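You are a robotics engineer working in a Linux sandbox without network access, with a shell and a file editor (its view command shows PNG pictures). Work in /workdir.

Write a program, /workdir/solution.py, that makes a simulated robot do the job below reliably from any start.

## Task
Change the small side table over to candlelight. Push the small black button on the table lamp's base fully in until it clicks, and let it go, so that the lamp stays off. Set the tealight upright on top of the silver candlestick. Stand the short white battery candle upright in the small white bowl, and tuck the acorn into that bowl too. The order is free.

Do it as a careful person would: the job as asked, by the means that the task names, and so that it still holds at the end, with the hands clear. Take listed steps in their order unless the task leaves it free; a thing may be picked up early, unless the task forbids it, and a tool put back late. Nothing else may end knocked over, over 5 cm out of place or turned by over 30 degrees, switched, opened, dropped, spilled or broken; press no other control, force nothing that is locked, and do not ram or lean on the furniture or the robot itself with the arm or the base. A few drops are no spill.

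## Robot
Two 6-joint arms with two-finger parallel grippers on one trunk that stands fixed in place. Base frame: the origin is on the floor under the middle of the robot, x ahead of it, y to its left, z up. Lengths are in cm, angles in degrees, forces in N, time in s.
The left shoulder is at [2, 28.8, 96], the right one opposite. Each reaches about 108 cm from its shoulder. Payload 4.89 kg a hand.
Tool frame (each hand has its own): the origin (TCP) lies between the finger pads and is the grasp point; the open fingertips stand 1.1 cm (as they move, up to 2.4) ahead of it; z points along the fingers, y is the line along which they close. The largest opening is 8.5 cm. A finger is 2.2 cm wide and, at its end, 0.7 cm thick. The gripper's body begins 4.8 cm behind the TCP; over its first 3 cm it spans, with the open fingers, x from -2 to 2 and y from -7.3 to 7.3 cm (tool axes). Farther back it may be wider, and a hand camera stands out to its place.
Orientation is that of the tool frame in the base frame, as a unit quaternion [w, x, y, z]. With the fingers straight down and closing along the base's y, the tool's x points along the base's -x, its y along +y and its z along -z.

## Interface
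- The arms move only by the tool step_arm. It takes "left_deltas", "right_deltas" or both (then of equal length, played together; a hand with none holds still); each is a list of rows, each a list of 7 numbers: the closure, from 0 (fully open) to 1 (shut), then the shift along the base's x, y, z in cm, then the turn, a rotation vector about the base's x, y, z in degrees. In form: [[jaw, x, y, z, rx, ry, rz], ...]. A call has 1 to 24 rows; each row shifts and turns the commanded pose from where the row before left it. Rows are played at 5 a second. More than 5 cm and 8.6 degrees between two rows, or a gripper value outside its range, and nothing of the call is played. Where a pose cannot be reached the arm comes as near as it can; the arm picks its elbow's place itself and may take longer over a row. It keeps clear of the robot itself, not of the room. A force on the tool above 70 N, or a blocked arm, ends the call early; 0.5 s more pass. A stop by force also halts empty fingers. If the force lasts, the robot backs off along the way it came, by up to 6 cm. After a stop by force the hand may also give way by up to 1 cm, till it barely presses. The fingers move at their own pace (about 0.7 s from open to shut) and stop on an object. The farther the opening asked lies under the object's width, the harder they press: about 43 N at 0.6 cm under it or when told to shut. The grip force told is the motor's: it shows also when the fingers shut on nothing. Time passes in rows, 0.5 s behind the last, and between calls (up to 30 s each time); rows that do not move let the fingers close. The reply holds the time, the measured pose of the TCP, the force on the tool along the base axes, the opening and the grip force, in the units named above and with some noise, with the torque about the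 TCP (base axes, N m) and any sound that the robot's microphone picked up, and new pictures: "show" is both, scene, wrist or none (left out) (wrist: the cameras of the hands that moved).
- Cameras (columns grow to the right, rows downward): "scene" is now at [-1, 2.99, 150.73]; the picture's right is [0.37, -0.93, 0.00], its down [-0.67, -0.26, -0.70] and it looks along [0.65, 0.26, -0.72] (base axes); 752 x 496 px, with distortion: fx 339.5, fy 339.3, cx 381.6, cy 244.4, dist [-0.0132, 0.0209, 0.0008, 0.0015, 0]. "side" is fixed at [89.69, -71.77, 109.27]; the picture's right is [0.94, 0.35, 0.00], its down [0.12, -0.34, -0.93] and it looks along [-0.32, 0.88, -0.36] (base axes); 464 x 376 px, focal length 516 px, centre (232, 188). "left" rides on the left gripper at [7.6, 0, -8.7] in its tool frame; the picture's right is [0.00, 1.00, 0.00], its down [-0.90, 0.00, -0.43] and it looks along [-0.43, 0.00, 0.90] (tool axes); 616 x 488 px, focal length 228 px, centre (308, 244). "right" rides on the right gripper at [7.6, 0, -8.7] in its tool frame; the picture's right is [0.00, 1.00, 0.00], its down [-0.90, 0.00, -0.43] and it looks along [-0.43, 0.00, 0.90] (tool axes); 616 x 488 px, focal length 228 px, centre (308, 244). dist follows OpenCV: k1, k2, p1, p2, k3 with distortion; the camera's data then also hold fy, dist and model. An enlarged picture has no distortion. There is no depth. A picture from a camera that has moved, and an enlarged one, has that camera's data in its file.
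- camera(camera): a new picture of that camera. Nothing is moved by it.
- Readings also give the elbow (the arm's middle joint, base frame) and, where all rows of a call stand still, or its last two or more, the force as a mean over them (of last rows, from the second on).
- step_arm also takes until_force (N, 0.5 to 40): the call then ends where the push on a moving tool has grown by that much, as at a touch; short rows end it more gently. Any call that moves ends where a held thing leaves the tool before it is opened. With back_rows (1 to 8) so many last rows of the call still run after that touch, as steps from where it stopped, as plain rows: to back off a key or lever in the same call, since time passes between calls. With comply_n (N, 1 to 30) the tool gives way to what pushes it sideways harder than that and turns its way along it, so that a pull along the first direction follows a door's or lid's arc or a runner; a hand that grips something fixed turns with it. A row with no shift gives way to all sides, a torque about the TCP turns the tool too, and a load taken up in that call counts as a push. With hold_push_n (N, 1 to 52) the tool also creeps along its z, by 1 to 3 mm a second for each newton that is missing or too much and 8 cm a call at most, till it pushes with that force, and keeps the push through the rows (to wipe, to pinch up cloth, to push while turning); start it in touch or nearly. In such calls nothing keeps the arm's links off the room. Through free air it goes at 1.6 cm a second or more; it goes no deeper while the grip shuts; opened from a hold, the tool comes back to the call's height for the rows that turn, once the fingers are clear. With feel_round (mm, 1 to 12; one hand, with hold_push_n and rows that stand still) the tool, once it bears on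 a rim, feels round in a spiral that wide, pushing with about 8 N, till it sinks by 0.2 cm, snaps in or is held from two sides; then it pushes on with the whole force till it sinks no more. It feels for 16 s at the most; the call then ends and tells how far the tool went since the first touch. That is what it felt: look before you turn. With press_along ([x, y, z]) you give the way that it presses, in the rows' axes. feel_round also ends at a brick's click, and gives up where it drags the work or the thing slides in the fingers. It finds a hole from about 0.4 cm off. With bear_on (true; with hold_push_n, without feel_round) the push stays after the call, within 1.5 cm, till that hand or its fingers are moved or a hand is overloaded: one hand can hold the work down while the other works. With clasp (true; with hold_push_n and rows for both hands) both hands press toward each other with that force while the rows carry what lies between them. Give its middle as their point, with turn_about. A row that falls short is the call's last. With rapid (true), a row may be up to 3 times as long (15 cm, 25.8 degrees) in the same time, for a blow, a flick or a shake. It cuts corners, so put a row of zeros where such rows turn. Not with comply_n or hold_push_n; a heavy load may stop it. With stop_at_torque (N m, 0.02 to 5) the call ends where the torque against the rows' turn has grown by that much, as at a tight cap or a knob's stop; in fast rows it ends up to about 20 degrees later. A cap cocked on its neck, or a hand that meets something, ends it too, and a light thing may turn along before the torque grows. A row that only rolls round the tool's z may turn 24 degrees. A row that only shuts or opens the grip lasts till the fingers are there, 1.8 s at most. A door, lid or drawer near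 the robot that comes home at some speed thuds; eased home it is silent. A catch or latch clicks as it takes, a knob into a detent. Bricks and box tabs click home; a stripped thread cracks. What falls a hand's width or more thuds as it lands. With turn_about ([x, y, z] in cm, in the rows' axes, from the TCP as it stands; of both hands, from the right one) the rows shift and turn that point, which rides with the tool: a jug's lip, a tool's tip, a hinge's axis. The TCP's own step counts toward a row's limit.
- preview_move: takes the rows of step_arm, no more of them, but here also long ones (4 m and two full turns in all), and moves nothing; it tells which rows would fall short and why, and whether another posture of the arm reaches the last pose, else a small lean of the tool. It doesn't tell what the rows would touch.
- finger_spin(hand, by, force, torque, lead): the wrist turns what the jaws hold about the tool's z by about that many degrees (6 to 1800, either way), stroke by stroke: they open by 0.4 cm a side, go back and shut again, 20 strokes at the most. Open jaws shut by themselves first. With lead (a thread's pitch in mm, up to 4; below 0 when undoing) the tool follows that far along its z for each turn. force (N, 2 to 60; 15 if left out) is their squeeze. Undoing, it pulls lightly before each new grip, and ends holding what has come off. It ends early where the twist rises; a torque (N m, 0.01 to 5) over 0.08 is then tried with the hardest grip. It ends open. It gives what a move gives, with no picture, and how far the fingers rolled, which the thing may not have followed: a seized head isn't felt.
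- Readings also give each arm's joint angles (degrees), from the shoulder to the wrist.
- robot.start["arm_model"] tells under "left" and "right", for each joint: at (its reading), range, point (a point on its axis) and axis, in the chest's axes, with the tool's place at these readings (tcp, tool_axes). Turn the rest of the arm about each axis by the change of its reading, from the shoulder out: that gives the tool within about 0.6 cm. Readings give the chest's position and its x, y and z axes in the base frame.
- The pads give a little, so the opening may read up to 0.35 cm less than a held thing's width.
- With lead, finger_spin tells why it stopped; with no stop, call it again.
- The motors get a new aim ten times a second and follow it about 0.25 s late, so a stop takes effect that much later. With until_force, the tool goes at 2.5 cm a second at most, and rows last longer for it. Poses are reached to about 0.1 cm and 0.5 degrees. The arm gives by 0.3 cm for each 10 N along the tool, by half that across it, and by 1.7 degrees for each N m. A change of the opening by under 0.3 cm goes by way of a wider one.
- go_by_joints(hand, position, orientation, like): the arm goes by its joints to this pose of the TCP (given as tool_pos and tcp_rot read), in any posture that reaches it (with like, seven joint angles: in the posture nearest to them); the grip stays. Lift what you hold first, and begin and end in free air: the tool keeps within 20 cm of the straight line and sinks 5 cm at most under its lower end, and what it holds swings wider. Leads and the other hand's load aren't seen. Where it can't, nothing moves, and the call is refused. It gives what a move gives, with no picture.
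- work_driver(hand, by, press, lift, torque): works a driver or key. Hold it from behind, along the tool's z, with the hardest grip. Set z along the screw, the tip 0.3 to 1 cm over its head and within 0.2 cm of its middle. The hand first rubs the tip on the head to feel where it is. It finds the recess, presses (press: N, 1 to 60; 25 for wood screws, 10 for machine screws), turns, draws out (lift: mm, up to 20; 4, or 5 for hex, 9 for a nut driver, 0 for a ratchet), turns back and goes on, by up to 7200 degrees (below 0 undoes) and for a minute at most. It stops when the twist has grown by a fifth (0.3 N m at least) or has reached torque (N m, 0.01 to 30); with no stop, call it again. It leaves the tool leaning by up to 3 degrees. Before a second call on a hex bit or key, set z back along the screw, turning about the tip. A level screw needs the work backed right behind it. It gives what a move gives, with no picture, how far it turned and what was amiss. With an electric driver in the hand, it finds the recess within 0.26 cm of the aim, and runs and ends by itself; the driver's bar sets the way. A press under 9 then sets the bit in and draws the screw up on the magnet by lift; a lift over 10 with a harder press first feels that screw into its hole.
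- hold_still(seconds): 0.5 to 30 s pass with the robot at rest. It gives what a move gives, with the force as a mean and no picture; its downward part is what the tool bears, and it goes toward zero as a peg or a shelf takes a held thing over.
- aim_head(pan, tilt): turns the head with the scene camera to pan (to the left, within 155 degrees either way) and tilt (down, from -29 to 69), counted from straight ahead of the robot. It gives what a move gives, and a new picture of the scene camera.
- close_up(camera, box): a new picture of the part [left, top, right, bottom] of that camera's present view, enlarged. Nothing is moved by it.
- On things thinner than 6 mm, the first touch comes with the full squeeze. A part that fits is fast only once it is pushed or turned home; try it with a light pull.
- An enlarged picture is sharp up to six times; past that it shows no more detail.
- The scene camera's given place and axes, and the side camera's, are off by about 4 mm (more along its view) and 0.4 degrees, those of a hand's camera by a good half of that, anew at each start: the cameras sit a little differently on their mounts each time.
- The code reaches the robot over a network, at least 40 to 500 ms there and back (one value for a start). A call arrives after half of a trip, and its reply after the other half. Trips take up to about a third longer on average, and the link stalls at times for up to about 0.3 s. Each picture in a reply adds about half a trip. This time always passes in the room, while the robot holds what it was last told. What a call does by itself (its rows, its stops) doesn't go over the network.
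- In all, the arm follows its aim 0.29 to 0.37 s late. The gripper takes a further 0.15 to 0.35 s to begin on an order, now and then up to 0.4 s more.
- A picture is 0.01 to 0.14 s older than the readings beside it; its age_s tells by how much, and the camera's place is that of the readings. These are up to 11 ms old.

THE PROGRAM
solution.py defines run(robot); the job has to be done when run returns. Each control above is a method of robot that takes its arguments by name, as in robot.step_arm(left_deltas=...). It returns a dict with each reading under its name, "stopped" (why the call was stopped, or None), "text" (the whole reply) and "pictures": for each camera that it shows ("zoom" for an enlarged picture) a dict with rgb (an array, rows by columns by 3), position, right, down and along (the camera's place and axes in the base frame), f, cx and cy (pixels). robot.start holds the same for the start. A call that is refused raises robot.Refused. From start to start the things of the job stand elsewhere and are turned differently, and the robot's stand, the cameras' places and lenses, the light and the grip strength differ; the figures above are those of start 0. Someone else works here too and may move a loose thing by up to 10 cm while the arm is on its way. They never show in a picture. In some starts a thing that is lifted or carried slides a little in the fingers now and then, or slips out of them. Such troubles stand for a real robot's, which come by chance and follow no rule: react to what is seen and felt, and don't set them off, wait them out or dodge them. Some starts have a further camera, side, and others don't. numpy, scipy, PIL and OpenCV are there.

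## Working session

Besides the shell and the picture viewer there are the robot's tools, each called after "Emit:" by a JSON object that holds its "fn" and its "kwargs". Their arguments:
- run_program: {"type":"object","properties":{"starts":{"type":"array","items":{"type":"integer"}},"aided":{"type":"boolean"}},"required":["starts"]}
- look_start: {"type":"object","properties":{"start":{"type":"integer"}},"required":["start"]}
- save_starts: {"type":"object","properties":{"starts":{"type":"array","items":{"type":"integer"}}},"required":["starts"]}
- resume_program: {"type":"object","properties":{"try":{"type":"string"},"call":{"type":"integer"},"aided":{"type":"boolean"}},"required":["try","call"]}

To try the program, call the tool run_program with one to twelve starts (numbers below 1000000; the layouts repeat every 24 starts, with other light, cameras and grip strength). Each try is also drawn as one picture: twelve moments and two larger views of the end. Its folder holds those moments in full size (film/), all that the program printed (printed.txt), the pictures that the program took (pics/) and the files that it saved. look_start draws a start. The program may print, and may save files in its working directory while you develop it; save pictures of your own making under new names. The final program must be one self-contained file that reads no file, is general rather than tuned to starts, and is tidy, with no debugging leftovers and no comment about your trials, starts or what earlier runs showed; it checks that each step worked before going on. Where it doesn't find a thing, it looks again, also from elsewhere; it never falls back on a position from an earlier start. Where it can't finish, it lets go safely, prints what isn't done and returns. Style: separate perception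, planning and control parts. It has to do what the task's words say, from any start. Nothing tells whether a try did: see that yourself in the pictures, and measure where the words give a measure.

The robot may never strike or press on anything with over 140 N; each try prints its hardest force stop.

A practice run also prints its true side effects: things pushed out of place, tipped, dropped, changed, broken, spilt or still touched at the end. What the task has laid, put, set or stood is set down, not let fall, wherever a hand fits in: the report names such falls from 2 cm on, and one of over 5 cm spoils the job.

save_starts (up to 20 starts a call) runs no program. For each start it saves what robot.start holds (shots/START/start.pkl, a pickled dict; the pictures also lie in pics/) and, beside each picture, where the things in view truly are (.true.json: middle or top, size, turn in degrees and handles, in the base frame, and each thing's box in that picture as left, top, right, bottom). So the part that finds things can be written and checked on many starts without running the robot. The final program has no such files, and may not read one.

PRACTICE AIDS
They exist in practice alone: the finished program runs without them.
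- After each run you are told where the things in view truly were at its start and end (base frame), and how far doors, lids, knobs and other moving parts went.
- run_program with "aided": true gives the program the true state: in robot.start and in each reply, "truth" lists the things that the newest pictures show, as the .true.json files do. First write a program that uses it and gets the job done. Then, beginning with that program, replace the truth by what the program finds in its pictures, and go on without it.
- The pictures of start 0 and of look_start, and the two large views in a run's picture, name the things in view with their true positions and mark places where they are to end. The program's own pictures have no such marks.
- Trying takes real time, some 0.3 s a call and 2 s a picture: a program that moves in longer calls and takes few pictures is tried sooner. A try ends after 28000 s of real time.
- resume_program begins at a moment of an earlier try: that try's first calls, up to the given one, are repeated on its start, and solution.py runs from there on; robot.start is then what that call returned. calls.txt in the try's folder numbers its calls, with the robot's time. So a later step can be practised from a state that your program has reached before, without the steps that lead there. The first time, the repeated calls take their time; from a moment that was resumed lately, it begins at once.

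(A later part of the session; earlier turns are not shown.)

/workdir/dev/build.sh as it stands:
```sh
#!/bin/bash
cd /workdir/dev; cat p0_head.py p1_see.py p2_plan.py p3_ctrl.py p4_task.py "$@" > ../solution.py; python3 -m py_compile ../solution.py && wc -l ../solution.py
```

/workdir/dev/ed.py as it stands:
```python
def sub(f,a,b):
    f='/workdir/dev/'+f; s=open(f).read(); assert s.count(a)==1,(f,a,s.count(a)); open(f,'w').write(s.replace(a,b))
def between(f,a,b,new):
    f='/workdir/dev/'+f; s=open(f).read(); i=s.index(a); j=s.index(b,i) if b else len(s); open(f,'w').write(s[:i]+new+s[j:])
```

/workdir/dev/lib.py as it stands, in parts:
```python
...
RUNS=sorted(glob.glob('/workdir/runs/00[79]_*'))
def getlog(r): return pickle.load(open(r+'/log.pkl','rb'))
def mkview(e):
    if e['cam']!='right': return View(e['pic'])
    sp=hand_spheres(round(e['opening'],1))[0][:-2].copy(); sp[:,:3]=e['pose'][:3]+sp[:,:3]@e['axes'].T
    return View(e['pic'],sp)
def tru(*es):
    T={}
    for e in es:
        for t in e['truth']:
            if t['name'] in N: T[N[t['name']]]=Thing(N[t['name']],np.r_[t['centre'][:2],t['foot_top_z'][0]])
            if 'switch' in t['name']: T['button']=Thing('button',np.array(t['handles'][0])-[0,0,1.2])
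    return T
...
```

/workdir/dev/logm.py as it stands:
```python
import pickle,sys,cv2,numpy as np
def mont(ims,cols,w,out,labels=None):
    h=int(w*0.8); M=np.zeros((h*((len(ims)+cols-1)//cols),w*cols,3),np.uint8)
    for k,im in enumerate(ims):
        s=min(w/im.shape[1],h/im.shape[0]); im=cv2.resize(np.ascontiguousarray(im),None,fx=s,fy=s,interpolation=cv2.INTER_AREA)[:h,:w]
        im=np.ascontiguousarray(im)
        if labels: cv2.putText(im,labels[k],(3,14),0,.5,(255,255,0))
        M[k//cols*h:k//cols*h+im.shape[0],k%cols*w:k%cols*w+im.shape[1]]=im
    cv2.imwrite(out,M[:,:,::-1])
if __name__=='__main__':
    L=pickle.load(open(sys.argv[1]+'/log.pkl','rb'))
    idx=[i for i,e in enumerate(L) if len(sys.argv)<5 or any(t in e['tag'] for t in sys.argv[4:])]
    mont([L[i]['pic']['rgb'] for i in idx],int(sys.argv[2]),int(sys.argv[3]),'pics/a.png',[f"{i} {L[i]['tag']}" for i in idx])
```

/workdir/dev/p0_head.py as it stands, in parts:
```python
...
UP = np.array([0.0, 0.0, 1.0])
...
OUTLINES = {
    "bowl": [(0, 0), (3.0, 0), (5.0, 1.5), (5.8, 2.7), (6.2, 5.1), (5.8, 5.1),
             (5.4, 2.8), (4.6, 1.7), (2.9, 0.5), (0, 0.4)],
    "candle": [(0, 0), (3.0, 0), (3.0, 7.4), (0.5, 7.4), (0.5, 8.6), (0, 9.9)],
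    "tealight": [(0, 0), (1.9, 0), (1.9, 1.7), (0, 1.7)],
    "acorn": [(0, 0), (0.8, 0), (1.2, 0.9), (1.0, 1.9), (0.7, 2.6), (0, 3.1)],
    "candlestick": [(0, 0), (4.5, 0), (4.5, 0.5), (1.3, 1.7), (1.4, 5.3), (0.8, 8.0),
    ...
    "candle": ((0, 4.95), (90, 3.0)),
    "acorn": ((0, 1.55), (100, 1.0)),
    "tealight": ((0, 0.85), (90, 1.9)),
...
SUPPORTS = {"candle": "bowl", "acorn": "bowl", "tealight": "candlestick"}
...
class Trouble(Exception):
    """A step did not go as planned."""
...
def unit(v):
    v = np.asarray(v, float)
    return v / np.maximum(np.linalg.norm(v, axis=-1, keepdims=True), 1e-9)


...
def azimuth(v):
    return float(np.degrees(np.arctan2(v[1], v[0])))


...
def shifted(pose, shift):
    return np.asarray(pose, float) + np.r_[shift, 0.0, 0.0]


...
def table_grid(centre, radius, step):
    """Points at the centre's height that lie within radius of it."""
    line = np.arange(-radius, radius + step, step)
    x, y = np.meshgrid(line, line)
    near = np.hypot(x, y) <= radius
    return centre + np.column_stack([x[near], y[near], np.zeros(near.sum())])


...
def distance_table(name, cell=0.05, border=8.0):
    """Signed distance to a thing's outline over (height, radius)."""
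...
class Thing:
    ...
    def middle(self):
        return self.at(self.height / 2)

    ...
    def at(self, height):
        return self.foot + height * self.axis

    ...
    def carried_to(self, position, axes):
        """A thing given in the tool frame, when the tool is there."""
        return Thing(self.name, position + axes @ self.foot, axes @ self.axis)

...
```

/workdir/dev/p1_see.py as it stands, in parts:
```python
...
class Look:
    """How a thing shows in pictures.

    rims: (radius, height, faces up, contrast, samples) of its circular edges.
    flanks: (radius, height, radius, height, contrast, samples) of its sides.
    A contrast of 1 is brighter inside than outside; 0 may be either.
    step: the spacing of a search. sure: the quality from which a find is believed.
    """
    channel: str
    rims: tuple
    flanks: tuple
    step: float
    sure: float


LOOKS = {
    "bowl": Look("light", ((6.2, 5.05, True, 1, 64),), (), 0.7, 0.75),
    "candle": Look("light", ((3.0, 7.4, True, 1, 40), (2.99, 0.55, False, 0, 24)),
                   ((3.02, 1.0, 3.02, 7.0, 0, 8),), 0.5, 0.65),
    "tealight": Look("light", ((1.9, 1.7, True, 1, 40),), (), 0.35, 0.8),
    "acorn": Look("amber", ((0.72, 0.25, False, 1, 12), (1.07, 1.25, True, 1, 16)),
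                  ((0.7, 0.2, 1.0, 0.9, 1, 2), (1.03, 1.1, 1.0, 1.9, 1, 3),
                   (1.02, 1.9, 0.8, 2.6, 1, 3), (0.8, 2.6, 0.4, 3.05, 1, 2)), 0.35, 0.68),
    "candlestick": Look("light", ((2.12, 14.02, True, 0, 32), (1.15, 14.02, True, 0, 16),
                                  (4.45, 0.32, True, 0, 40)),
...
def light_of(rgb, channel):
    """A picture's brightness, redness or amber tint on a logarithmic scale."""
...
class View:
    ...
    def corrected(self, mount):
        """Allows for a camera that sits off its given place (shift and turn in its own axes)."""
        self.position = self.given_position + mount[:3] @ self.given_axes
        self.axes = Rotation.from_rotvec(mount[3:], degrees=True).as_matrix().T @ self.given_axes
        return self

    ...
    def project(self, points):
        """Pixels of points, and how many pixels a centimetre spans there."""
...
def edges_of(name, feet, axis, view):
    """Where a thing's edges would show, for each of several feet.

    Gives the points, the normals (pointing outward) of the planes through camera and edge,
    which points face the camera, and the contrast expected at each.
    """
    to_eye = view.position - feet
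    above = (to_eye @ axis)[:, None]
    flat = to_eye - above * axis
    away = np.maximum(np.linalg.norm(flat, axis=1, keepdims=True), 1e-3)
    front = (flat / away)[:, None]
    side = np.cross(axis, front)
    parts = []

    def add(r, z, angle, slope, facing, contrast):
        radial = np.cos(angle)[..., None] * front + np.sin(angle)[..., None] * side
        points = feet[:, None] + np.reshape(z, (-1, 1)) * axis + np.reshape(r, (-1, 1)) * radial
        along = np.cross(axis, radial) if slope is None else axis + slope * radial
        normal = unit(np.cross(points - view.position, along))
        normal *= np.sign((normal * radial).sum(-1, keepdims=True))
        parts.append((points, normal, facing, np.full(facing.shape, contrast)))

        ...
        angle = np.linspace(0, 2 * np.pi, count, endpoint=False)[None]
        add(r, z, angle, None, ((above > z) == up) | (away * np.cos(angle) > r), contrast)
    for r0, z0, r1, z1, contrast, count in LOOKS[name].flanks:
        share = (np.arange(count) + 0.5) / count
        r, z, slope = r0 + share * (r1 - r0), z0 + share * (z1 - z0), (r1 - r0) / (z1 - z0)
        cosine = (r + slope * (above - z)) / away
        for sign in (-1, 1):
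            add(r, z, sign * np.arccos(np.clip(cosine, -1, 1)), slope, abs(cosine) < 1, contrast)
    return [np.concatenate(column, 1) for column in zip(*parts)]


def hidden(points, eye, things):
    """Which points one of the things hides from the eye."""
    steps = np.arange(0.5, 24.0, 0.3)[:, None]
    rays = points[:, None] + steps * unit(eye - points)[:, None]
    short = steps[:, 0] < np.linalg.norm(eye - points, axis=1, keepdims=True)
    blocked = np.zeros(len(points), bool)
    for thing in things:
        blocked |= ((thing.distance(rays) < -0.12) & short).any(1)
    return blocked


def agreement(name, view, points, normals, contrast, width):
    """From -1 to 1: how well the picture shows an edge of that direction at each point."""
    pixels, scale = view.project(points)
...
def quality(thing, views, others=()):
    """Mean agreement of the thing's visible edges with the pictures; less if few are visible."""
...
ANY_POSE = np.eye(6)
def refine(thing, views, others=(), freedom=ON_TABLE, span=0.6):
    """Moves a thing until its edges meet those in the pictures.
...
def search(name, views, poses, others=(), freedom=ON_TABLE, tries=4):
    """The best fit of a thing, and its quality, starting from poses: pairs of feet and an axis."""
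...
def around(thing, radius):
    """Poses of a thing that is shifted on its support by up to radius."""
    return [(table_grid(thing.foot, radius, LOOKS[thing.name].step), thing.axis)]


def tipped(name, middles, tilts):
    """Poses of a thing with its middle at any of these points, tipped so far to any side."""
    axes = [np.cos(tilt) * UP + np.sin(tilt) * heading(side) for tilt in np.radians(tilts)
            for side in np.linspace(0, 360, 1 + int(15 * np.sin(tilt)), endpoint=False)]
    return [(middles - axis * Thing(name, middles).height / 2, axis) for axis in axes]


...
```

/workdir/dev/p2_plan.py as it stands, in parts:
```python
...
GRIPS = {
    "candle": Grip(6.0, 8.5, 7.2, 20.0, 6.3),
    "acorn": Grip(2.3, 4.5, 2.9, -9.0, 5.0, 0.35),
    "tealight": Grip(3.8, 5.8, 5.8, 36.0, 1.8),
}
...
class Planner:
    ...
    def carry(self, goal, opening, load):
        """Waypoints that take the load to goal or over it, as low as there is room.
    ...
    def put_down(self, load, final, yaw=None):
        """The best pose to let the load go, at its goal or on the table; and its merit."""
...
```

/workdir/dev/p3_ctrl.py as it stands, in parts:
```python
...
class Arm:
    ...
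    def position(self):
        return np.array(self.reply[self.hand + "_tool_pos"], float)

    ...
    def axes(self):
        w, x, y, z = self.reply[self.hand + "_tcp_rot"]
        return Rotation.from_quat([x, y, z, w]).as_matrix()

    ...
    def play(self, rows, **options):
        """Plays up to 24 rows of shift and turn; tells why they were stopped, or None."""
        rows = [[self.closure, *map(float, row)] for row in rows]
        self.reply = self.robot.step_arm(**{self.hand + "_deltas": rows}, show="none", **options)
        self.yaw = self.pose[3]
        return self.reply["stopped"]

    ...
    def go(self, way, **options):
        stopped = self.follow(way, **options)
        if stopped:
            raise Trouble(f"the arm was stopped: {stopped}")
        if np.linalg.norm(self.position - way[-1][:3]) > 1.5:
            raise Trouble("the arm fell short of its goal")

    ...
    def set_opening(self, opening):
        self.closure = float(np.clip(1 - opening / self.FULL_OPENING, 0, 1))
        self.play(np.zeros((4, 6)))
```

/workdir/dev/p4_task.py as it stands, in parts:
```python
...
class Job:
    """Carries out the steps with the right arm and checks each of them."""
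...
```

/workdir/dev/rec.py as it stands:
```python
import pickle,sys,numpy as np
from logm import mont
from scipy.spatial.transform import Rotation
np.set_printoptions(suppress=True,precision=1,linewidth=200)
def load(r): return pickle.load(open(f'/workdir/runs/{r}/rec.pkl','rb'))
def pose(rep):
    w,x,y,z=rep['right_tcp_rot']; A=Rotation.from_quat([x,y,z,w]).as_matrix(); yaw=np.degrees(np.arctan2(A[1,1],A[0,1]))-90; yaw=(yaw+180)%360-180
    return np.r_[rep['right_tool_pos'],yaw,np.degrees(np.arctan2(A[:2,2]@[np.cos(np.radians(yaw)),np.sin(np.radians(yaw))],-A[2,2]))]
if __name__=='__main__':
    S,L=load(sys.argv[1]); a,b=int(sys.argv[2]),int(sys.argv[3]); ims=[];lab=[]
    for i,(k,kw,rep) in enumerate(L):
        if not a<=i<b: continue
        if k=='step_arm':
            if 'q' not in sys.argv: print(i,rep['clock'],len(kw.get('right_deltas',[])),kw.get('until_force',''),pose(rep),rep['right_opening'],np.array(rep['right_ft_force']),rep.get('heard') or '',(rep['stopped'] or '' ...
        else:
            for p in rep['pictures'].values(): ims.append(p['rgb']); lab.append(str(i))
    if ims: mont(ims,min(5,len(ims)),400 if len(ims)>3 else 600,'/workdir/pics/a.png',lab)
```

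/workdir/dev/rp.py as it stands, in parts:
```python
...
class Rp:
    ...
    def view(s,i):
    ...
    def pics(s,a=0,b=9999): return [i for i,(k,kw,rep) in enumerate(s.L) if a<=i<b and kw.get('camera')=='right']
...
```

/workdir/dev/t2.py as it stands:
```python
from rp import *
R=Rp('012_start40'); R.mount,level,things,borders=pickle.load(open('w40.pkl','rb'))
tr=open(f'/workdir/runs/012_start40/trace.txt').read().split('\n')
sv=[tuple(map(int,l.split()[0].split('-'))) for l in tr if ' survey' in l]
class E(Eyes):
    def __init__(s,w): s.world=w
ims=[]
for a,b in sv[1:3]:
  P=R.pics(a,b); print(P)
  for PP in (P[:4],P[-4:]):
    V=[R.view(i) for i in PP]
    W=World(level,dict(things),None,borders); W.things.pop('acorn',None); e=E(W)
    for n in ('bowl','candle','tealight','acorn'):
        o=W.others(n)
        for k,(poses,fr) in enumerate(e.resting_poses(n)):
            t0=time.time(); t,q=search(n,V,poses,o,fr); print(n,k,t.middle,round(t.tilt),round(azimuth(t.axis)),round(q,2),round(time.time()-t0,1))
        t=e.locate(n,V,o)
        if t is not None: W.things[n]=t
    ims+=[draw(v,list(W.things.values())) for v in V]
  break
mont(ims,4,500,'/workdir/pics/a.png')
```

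View /workdir/pics/a.png

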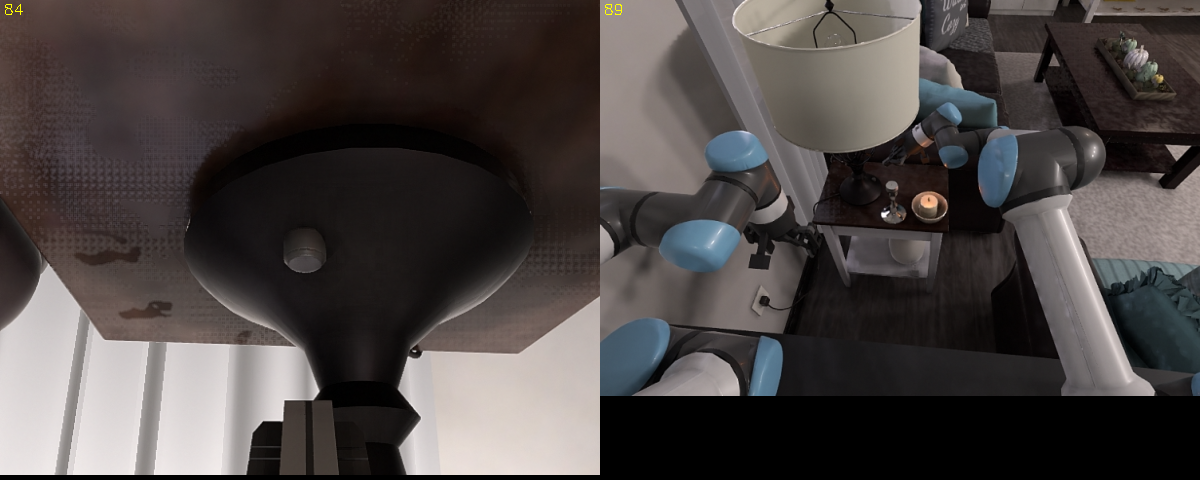

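```bash
cd /workdir/dev; sed -i 's/^tr=open/things={k:Thing(k,*v[-2:]) for k,v in things.items()}\ntr=open/' t2.py; python3 t2.py
```

```text
[51, 53, 55, 57, 59, 61, 63, 65]
bowl 0 [65.  -1.9 63.6] 0 0 0.96 0.5
bowl 1 [65.  -1.9 63.6] 0 0 0.96 0.7
candle 0 [63.  -3.4 67.1] 4 -136 0.26 0.4
candle 1 [65.4 -2.  66. ] 0 0 0.18 1.6
candle 2 [66.2 -1.6 65.3] 76 29 0.72 12.1
candle 3 [65.8 -1.8 64. ] 90 28 0.28 19.6
tealight 0 [75.6 -3.7 61.9] 0 0 0.98 0.3
tealight 1 [75.6 -3.7 61.9] 0 0 0.98 1.7
tealight 2 [64.8  9.4 75.9] 0 0 0.1 0.5
tealight 3 [69.  -4.5 64.6] 110 -35 0.75 9.4
tealight 4 [69.4  2.4 62.9] 90 51 0.64 20.6
acorn 0 [78.3  4.5 62.6] 0 0 0.61 2.4
acorn 1 [61.  -4.5 66.1] 95 126 0.29 11.0
acorn 2 [78.5  5.6 62. ] 100 95 0.54 22.7
bowl 0 [65.  -1.9 63.6] 0 0 0.95 0.5
bowl 1 [65.  -1.9 63.6] 0 0 0.95 0.9
candle 0 [64.4 -2.7 64.5] 6 86 0.36 0.4
candle 1 [72.  19.2 66. ] 0 0 0.28 1.7
candle 2 [66.1 -1.7 65.4] 84 30 0.62 12.8
candle 3 [68.2 -0.6 64. ] 90 27 0.42 21.7
tealight 0 [75.6 -3.7 61.9] 0 0 0.97 0.3
tealight 1 [75.6 -3.7 61.9] 0 0 0.97 1.5
tealight 2 [63.9  9.5 75.9] 0 0 0.29 0.3
tealight 3 [63.3 -6.5 64.8] 107 -110 0.94 10.0
tealight 4 [69.4  1.6 62.9] 90 49 0.7 18.4
acorn 0 [78.4  4.6 62.6] 0 0 0.75 1.9
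acorn 1 [65.7  2.7 66.2] 64 -159 0.34 13.5
acorn 2 [78.6  5.3 62. ] 100 77 0.55 23.4
```

View /workdir/pics/a.png

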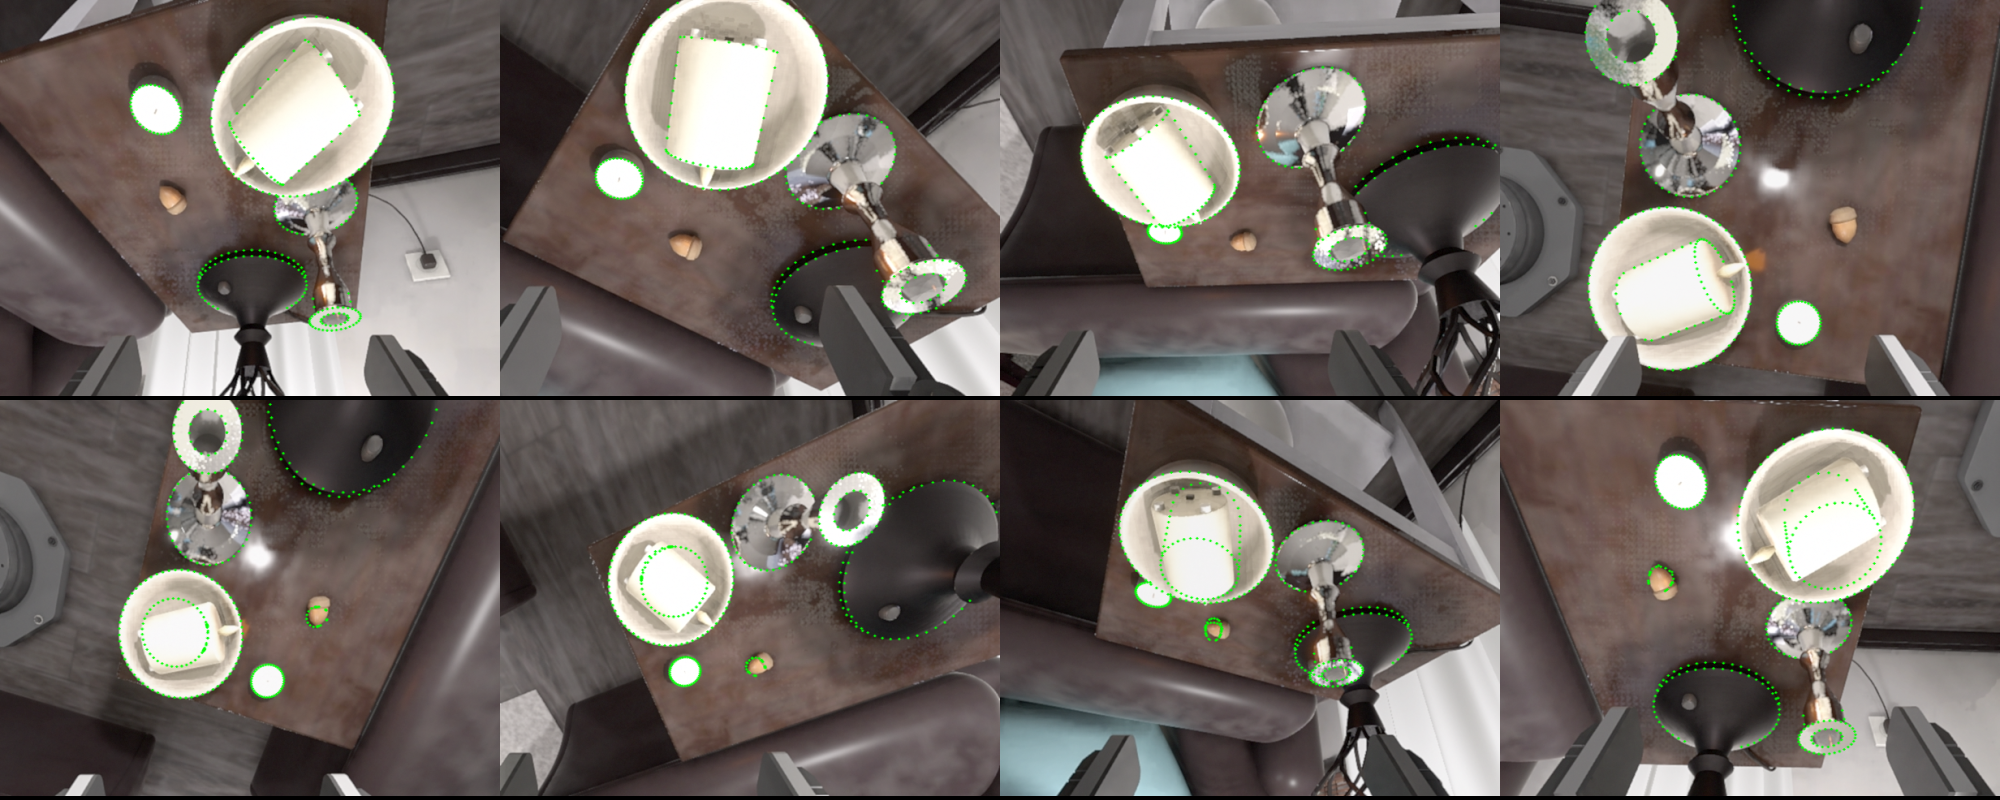

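```bash
cd /workdir/dev; python3 - <<'E'
from ed import *
sub('p1_see.py','''    A contrast of 1 is brighter inside than outside; 0 may be either.
    step: the spacing of a search. sure: the quality from which a find is believed.
    """
    channel: str
    rims: tuple
    flanks: tuple
    step: float
    sure: float
''','''    A contrast of 1 is brighter inside than outside; 0 may be either.
    step: the spacing of a search. sure: the quality from which a find is believed.
    contour: the samples round the whole of a rounded thing, which has no sharp edges.
    """
    channel: str
    rims: tuple
    flanks: tuple
    step: float
    sure: float
    contour: int = 0
''')
sub('p1_see.py','''    return [np.concatenate(column, 1) for column in zip(*parts)]
''','''    return [np.concatenate(column, 1) for column in zip(*parts)]


def contour_of(name, feet, axis, view):
    """As edges_of, for a rounded thing: its outermost points all round the line of sight."""
    r, z = np.array(OUTLINES[name]).T
    sight = unit(feet + z.mean() * axis - view.position)[:, None]
    right = unit(np.cross(view.axes[1], sight))
    angle = np.linspace(0, 2 * np.pi, LOOKS[name].contour, endpoint=False)[:, None]
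    normals = np.cos(angle) * right + np.sin(angle) * np.cross(sight, right)
    rise = (normals @ axis)[..., None]
    out = normals - rise * axis
    corner = np.argmax(np.linalg.norm(out, axis=-1, keepdims=True) * r + rise * z, -1)[..., None]
    points = feet[:, None] + z[corner] * axis + r[corner] * unit(out)
    return points, normals, np.ones(points.shape[:2], bool), np.ones(points.shape[:2])
''')
sub('p1_see.py','''    to_eye = view.position - feet
''','''    if LOOKS[name].contour:
        return contour_of(name, feet, axis, view)
    to_eye = view.position - feet
''')
E
cat > t3.py <<'E'
from rp import *
# close-ups of the acorn, lying and upright
R=Rp('012_start40'); R.mount,level,things,borders=pickle.load(open('w40.pkl','rb'))
ims=[]
def crop(v,m,k=8):
    p,s=v.project(np.array(m)); h=int(2.6*s); p=p.astype(int)
    c=lambda im: cv2.resize(np.ascontiguousarray(im[max(p[1]-h,0):p[1]+h,max(p[0]-h,0):p[0]+h]),(300,300),interpolation=cv2.INTER_CUBIC)
    am=light_of(v.rgb,'amber')
    return c(v.rgb),c(np.dstack([np.clip(am*200,0,255).astype(np.uint8)]*3))
P=[51,53,55,57,59,65]+[i for i in R.pics(138,146)][:2]
A=[crop(R.view(i),[78.5,5.3,62]) for i in P]
R2=Rp('013_start41'); R2.mount=pickle.load(open('w_013_start41.pkl','rb'))[0]
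B=[crop(R2.view(i),[79.8,0.6,62.5]) for i in R2.pics(0,11)+R2.pics(27,34)]
mont([a[0] for a in A]+[a[1] for a in A]+[a[0] for a in B]+[B[0][0]*0]*(8-len(B))+[a[1] for a in B],8,250,'/workdir/pics/a.png')
E
python3 t3.py; ls; grep -l -i "slip\|not in the fingers\|lost" ../runs/0*/printed.txt
```

```text
aided_solution.py
base.py
build.sh
cal.py
ed.py
exp1.py
exp1_full.py
io_.py
lib.py
logm.py
mont.py
mounts.pkl
off.py
off2.py
ov.py
p0_head.py
p1_see.py
p2_plan.py
p3_ctrl.py
p4_task.py
prof.py
rec.py
rp.py
t1.py
t10.py
t11.py
t2.py
t3.py
t4.py
t5.py
t6.py
t7.py
t8.py
t9.py
tail_dev.py
w40.pkl
w_013_start41.pkl
w_013_start42.pkl
w_013_start43.pkl
```

View /workdir/pics/a.png

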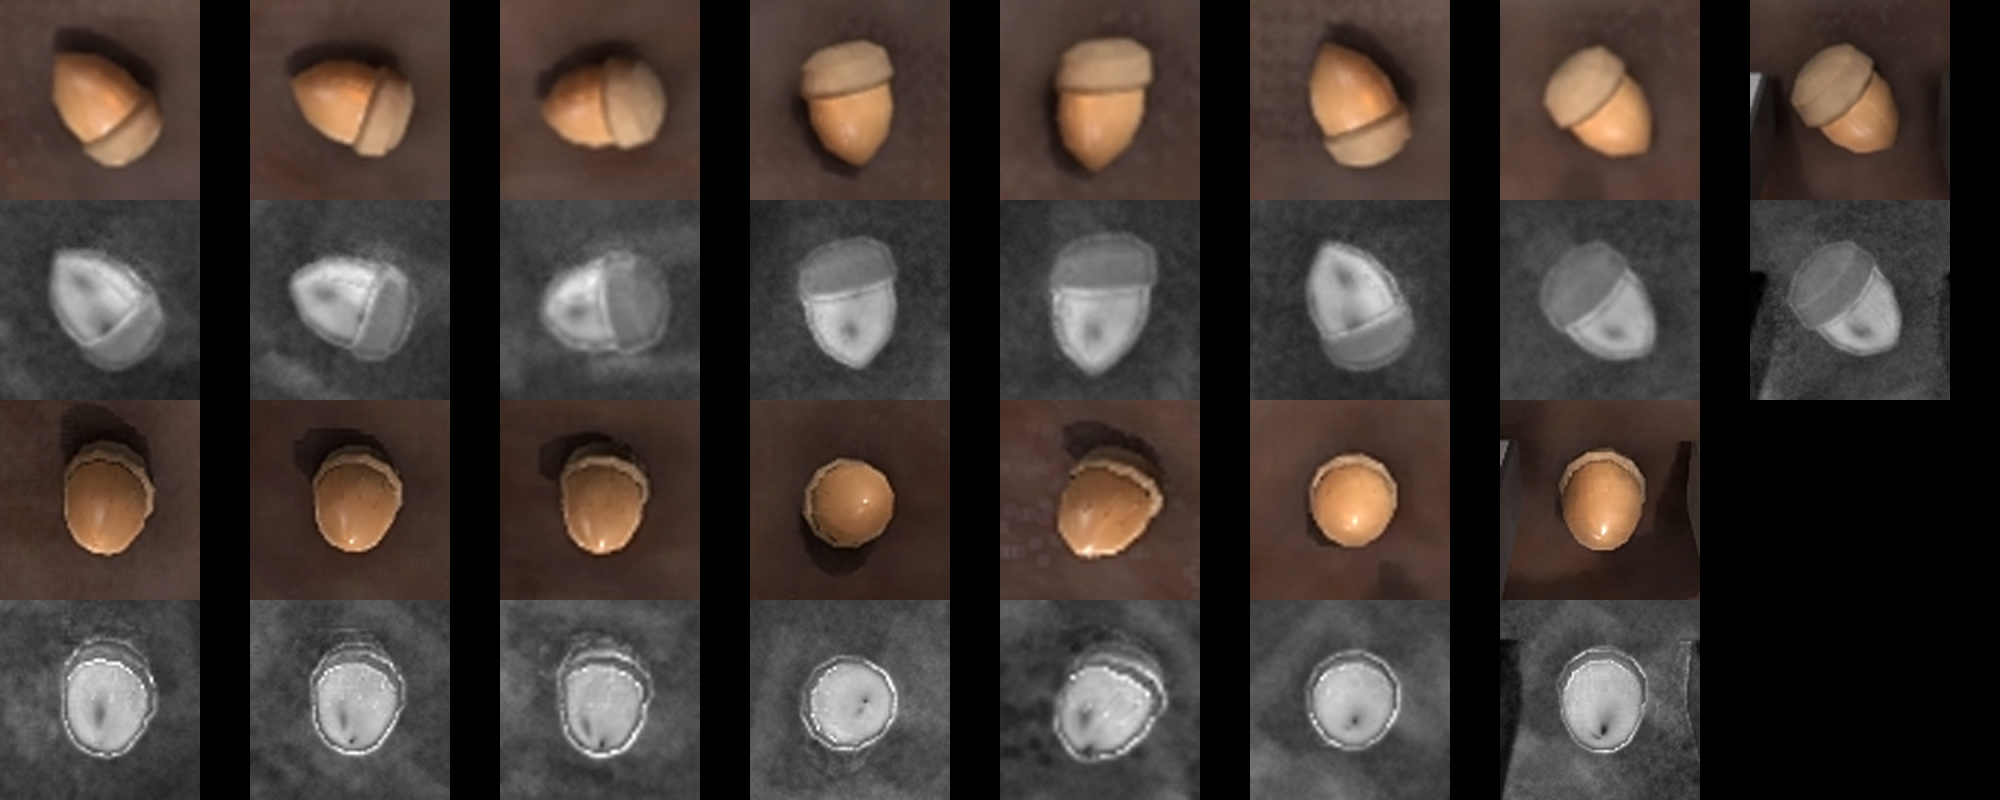

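```bash
cd /workdir/dev; python3 - <<'E'
from lib import *
import collections
L=getlog(RUNS[0]); print([(e['tag'],e['cam']) for e in L]); m=pickle.load(open('mounts.pkl','rb')); print(type(m),list(m.items())[:1] if isinstance(m,dict) else m[0]); print(len(RUNS))
E
head -30 t10.py
```

```text
[('head0', 'scene'), ('head', 'scene'), ('survey', 'right'), ('survey', 'right'), ('survey', 'right'), ('survey', 'right'), ('above candle', 'right'), ('above candle', 'right'), ('at candle', 'right'), ('held candle', 'right'), ('over candle', 'right'), ('low candle', 'right'), ('done candle', 'right'), ('above acorn', 'right'), ('at acorn', 'right'), ('held acorn', 'right'), ('over acorn', 'right'), ('low acorn', 'right'), ('done acorn', 'right'), ('above tealight', 'right'), ('at tealight', 'right'), ('held tealight', 'right'), ('over tealight', 'right'), ('low tealight', 'right'), ('done tealight', 'right'), ('button far', 'right'), ('button near', 'right'), ('end', 'scene'), ('end', 'scene')]
<class 'dict'> [('/workdir/runs/007_start2', array([ 0.1 , -0.19,  0.07,  0.02,  0.21,  0.19]))]
12
from off2 import *
for r in RUNS:
    print([ (e['tag'][5:8],int(e['pose'][3]),int(e['pose'][4])) for e in getlog(r) if e['tag'].startswith('held')],end=' ')
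print()
pl,w,a,go=setup(0)
pose,final=pl.pick_up(w.things['candle']); go([pose])
load=w.things.pop('candle').seen_from(pose[:3],tool_axes(pose)); goal,m=pl.put_down(load,final)
o=pl.room
def room(p,op,load=None):
    if len(p)>5: print(np.round(p[:,2]-67,1),'\n',pl.hand_room(p,op,load=load),'\n',pl.arm_room(p))
    return o(p,op,load)
pl.room=room
pl.carry(shifted(goal,6.3*UP),6.0,load)
L=getlog(RUNS[2]); M=pickle.load(open('mounts.pkl','rb'))
ims=[]
S=pickle.load(open('/workdir/shots/0/start.pkl','rb'))
for v in (View(S['pictures']['side']),View(S['pictures']['right'])):
    im=np.ascontiguousarray((255*(v.rgb/255.)**.5).astype(np.uint8)); im=cv2.resize(im,None,fx=2,fy=2)
    for x in (89,95):
      for z,c in ((61,(0,255,0)),(66,(255,255,0)),(71,(255,0,0))):
        for u,vv in v.project(np.array([[x,y,z] for y in range(-40,40,3)],float))[0]: cv2.circle(im,(int(2*u),int(2*vv)),2 if x==89 else 1,c,-1)
    ims.append(im)
mont(ims,2,900,'/workdir/pics/a.png')
```

```bash
cd /workdir/dev; cat > t4.py <<'E'
from rp import *
from dataclasses import replace
M=pickle.load(open('mounts.pkl','rb'))
data=[]
for r in RUNS:
    L=getlog(r)
    def mk(e): 
        v=mkview(e); return v.corrected(M[r]) if e['cam']=='right' else v
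    sv=[e for e in L if e['tag']=='survey'][:4]
    for tag,es in [('survey',sv),('head',[e for e in L if e['tag']=='head'][:1])]+[(t,[e]) for t in ('above acorn','at acorn') for e in L if e['tag']==t]:
        T=tru(*es)
        if 'acorn' in T: data.append((tag,[mk(e) for e in es],T['acorn'],[t for n,t in T.items() if n not in('acorn','button')]))
R=Rp('012_start40'); R.mount,level,things,borders=pickle.load(open('w40.pkl','rb'))
ly=[[R.view(i) for i in P] for P in ([51,53,55,57],[59,61,63,65],R.pics(138,146)[:1],R.pics(138,146)[1:2])]
bw=[]
for r in ('013_start41','013_start42','013_start43'):
    R2=Rp(r); R2.mount,lv,th,_,_=pickle.load(open(f'w_{r}.pkl','rb'))
    tr=open(f'/workdir/runs/{r}/trace.txt').read().split('\n'); a,b=[tuple(map(int,l.split()[0].split('-'))) for l in tr if ' survey' in l][1]
    bw.append(([R2.view(i) for i in R2.pics(a,b)[:5]],th))
def ev(false=False):
    distance_table.cache_clear(); out={}
    for tag,V,t,o in data:
        s,q=search('acorn',V,around(t,2.0),o,tries=2); row=[q,np.linalg.norm(s.foot-t.foot)]
        row.append(search('acorn',V,tipped('acorn',table_grid(t.at(1.0),1.5,.35),[100]),o,tries=2)[1])
        if false:
            g=table_grid(np.array([74,5,61.]),30,.35); g=g[np.linalg.norm(g-t.foot,axis=1)>3.5]; row.append(search('acorn',V,[(g,UP)],o)[1])
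        out.setdefault(tag,[]).append(row)
    for k,v in out.items(): v=np.array(v); print('  %-12s'%k,len(v),'q min/med',v[:,0].min().round(2),np.median(v[:,0]).round(2),'err max/med',v[:,1].max().round(2),np.median(v[:,1]).round(2),'min lead over lying',(v[:,0]-v[:,2]).min().round(2),v[:,3:].max(0))
    for V in ly:
        s,q=search('acorn',V,tipped('acorn',table_grid(np.array([78.5,5.2,62.]),1.5,.35),[100]),[]); u,qu=search('acorn',V,[(table_grid(np.array([78.5,5.2,61.]),2,.35),UP)],[])
        f=refine(s,V,[],ANY_POSE,.3); print('  lying',s.middle,round(azimuth(s.axis)),round(q,2),'upright',round(qu,2),'free',f.middle.round(2),round(f.tilt),round(quality(f,V),2))
    for V,th in bw:
        o=[t for n,t in th.items() if n!='acorn']; s,q=search('acorn',V,around(th['acorn'],2.5),o,ANY_POSE); print('  bowl',s.middle,round(s.tilt),round(q,2),round(quality(s,V[4:],o),2))
if __name__=='__main__':
    print('old'); ev(True)
    LOOKS['acorn']=Look('amber',(),(),0.35,0.68,28)
    OUTLINES['acorn']=[(0,0),(0.75,0),(1.1,0.45),(1.2,0.95),(1.05,1.8),(0.9,2.25),(0.62,2.65),(0.3,2.95),(0,3.1)]
    print('new'); ev(True)
E
time python3 t4.py
```

```text
old
  survey       12 q min/med 0.83 0.86 err max/med 0.21 0.11 min lead over lying 0.22 [0.3]
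  head         12 q min/med 0.58 0.8 err max/med 2.09 0.71 min lead over lying 0.03 [0.5]
  above acorn  12 q min/med 0.81 0.88 err max/med 0.16 0.12 min lead over lying 0.32 [0.6]
  at acorn     12 q min/med 0.81 0.88 err max/med 0.12 0.08 min lead over lying 0.16 [0.6]
  lying [78.2  5.6 62. ] 101 0.55 upright 0.62 free [78.2  5.6 62.1] 100 0.54
  lying [78.6  5.5 62. ] 87 0.54 upright 0.75 free [78.5  5.5 62.4] 95 0.55
  lying [78.5  5.5 62. ] 92 0.53 upright 0.57 free [78.5  5.8 63.4] 107 0.56
  lying [78.5  5.4 62. ] 91 0.51 upright 0.51 free [78.5  5.5 62.4] 106 0.6
  bowl [67.3 -4.7 63.6] 27 0.82 0.86
  bowl [67.7 -4.8 63.4] 10 0.86 0.82
  bowl [67.5 -4.4 63.4] 16 0.83 0.78
new
  survey       12 q min/med 0.7 0.79 err max/med 0.28 0.18 min lead over lying 0.05 [0.3]
  head         12 q min/med 0.48 0.69 err max/med 2.0 0.59 min lead over lying -0.12 [0.5]
  above acorn  12 q min/med 0.74 0.83 err max/med 0.28 0.2 min lead over lying 0.18 [0.4]
  at acorn     12 q min/med 0.61 0.73 err max/med 0.36 0.28 min lead over lying -0.11 [0.4]
  lying [78.5  5.2 62. ] -69 0.82 upright 0.61 free [78.4  5.2 62.2] 105 0.83
  lying [78.5  5.2 62. ] -70 0.82 upright 0.56 free [78.4  5.1 62.3] 104 0.84
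  lying [78.4  5.2 62. ] -67 0.78 upright 0.55 free [78.6  5.3 63. ] 108 0.86
  lying [78.5  5.2 62. ] -67 0.85 upright 0.57 free [78.5  5.3 62.3] 108 0.84
  bowl [67.1 -4.5 63.9] 22 0.87 0.8
  bowl [67.5 -4.7 64. ] 11 0.66 0.6
  bowl [67.5 -4.2 64.1] 15 0.62 0.65
real	1m36.452s
user	1m25.794s
sys	0m11.301s
```

```bash
cd /workdir/dev; python3 - <<'E'
from ed import *
sub('p1_see.py','''    contour: the samples round the whole of a rounded thing, which has no sharp edges.
''','''    contour: (radius, height) along a rounded part that is brighter than all around it.
''')
sub('p1_see.py','contour: int = 0','contour: tuple = ()')
sub('p1_see.py','r, z = np.array(OUTLINES[name]).T\n    sight','r, z = np.array(LOOKS[name].contour).T\n    sight')
sub('p1_see.py','LOOKS[name].contour, endpoint','28, endpoint')
E
cat > t5.py <<'E'
from t4 import *
import t4
OUTLINES['acorn']=[(0,0),(0.8,0),(1.2,0.9),(1.05,1.8),(0.7,2.6),(0,3.1)]
for c in ([(1.05,1.2),(1.05,1.7),(0.9,2.25),(0.62,2.65),(0.3,2.95),(0,3.1)],
          [(0.9,1.1),(1.05,1.35),(1.07,1.75),(0.95,2.25),(0.68,2.7),(0.3,3.05),(0,3.2)],
          [(0.7,0.25),(1.07,1.25),(1.03,1.9),(0.8,2.6),(0.4,3.05),(0,3.15)]):
    LOOKS['acorn']=Look('amber',(),(),0.35,0.68,c); print(c); ev(True)
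E
time python3 t5.py
```

```text
[(1.05, 1.2), (1.05, 1.7), (0.9, 2.25), (0.62, 2.65), (0.3, 2.95), (0, 3.1)]
  survey       12 q min/med 0.84 0.89 err max/med 0.15 0.12 min lead over lying 0.15 [0.3]
  head         12 q min/med 0.6 0.81 err max/med 1.85 0.63 min lead over lying -0.18 [0.6]
  above acorn  12 q min/med 0.75 0.89 err max/med 0.2 0.13 min lead over lying -0.05 [0.5]
  at acorn     12 q min/med 0.85 0.9 err max/med 0.13 0.08 min lead over lying 0.01 [0.5]
  lying [78.6  5.2 62. ] -74 0.8 upright 0.66 free [78.4  5.  62.3] 115 0.88
  lying [78.6  5.2 62. ] -75 0.8 upright 0.72 free [78.5  5.1 62.2] 91 0.81
  lying [78.4  5.1 62. ] -64 0.83 upright 0.62 free [78.5  5.1 62.1] 108 0.87
  lying [78.5  5.2 62. ] -64 0.86 upright 0.62 free [78.5  5.3 62.3] 98 0.87
  bowl [67.3 -4.8 63.2] 30 0.82 0.88
  bowl [67.8 -4.7 63.3] 13 0.83 0.87
  bowl [67.6 -4.4 63.3] 19 0.84 0.86
[(0.9, 1.1), (1.05, 1.35), (1.07, 1.75), (0.95, 2.25), (0.68, 2.7), (0.3, 3.05), (0, 3.2)]
  survey       12 q min/med 0.86 0.9 err max/med 0.14 0.08 min lead over lying 0.09 [0.3]
  head         12 q min/med 0.6 0.83 err max/med 1.97 0.67 min lead over lying -0.17 [0.6]
  above acorn  12 q min/med 0.78 0.9 err max/med 0.14 0.09 min lead over lying -0.05 [0.5]
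  at acorn     12 q min/med 0.84 0.89 err max/med 0.12 0.07 min lead over lying 0.01 [0.5]
  lying [78.4  5.2 62. ] -64 0.85 upright 0.63 free [78.4  5.2 62.3] 107 0.9
  lying [78.6  5.3 62. ] -79 0.84 upright 0.72 free [78.4  5.2 62.3] 104 0.88
  lying [78.4  5.2 62. ] -63 0.87 upright 0.61 free [78.5  5.3 62.6] 108 0.88
  lying [78.4  5.3 62. ] -67 0.9 upright 0.58 free [78.4  5.4 62.2] 99 0.9
  bowl [67.3 -5.  63.1] 56 0.82 0.89
  bowl [67.7 -4.8 63.2] 33 0.84 0.88
  bowl [67.6 -4.5 63.1] 26 0.85 0.86
[(0.7, 0.25), (1.07, 1.25), (1.03, 1.9), (0.8, 2.6), (0.4, 3.05), (0, 3.15)]
  survey       12 q min/med 0.82 0.87 err max/med 0.15 0.09 min lead over lying 0.15 [0.3]
  head         12 q min/med 0.62 0.7 err max/med 2.0 0.7 min lead over lying -0.15 [0.5]
  above acorn  12 q min/med 0.84 0.89 err max/med 0.18 0.11 min lead over lying 0.09 [0.5]
  at acorn     12 q min/med 0.81 0.88 err max/med 0.29 0.08 min lead over lying 0.07 [0.5]
  lying [78.4  5.3 62. ] -64 0.82 upright 0.6 free [78.4  5.3 62. ] 89 0.85
  lying [78.3  5.2 62. ] -65 0.8 upright 0.7 free [78.3  5.2 62.1] 95 0.79
  lying [78.4  5.2 62. ] -61 0.78 upright 0.55 free [78.4  5.3 62.4] 103 0.79
  lying [78.5  5.4 62. ] -68 0.86 upright 0.61 free [78.5  5.6 62.6] 99 0.87
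  bowl [67.3 -4.7 63.5] 27 0.87 0.87
  bowl [67.7 -4.7 63.4] 15 0.87 0.88
  bowl [67.5 -4.4 63.4] 15 0.86 0.86
real	1m44.278s
user	1m34.730s
sys	0m10.528s
```

```bash
cd /workdir/dev; python3 - <<'E'
from ed import *
between('p1_see.py','    "acorn": Look(','    "candlestick": Look(','''    "acorn": Look("amber", (), (), 0.35, 0.68, ((0.9, 1.1), (1.05, 1.35), (1.07, 1.75), (0.95, 2.25),
                                                (0.68, 2.7), (0.3, 3.05), (0, 3.2))),
''')
sub('p0_head.py','((0, 1.55), (100, 1.0))','((0, 1.55), (105, 1.1))')
sub('p0_head.py','(1.2, 0.9), (1.0, 1.9), (0.7, 2.6)','(1.2, 0.9), (1.05, 1.8), (0.7, 2.6)')
E
cat > tail_drop.py <<'E'


_put = Job.put
_dropped = set()
def _drop_put(self, final):
    name = self.load.name
    if name in _dropped or not final:
        return _put(self, final)
    _dropped.add(name)
    rng = np.random.default_rng(int(abs(self.home[:3].sum() * 100 + self.arm.position.sum() * 1000)))
    goal, _ = self.planner.put_down(self.load, final)
    way = self.planner.carry(shifted(goal, GRIPS[name].hover * UP), self.arm.opening, self.load)
    k = int(rng.uniform(0.25, 1.0) * len(way)) + 1
    self.arm.go(way[:k], cm=1.2)
    t = self.load.carried_to(self.arm.position, self.arm.axes)
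    print('DROP', name, k, len(way), 'from', t.foot.round(1))
    self.arm.set_opening(min(GRIPS[name].width + 1.2, 8.5))
    self.arm.play(np.zeros((5, 6)))
    self.arm.set_opening(0)
    raise Trouble('dropped')
Job.put = _drop_put
_survey = Job.survey
def _sv(self):
    _survey(self)
    print('survey', {n: (t.middle.round(1).tolist(), round(t.tilt)) for n, t in self.world.things.items() if n in SUPPORTS})
Job.survey = _sv
E
./build.sh tail_dev.py tail_drop.py
```

```text
1522 ../solution.py
```

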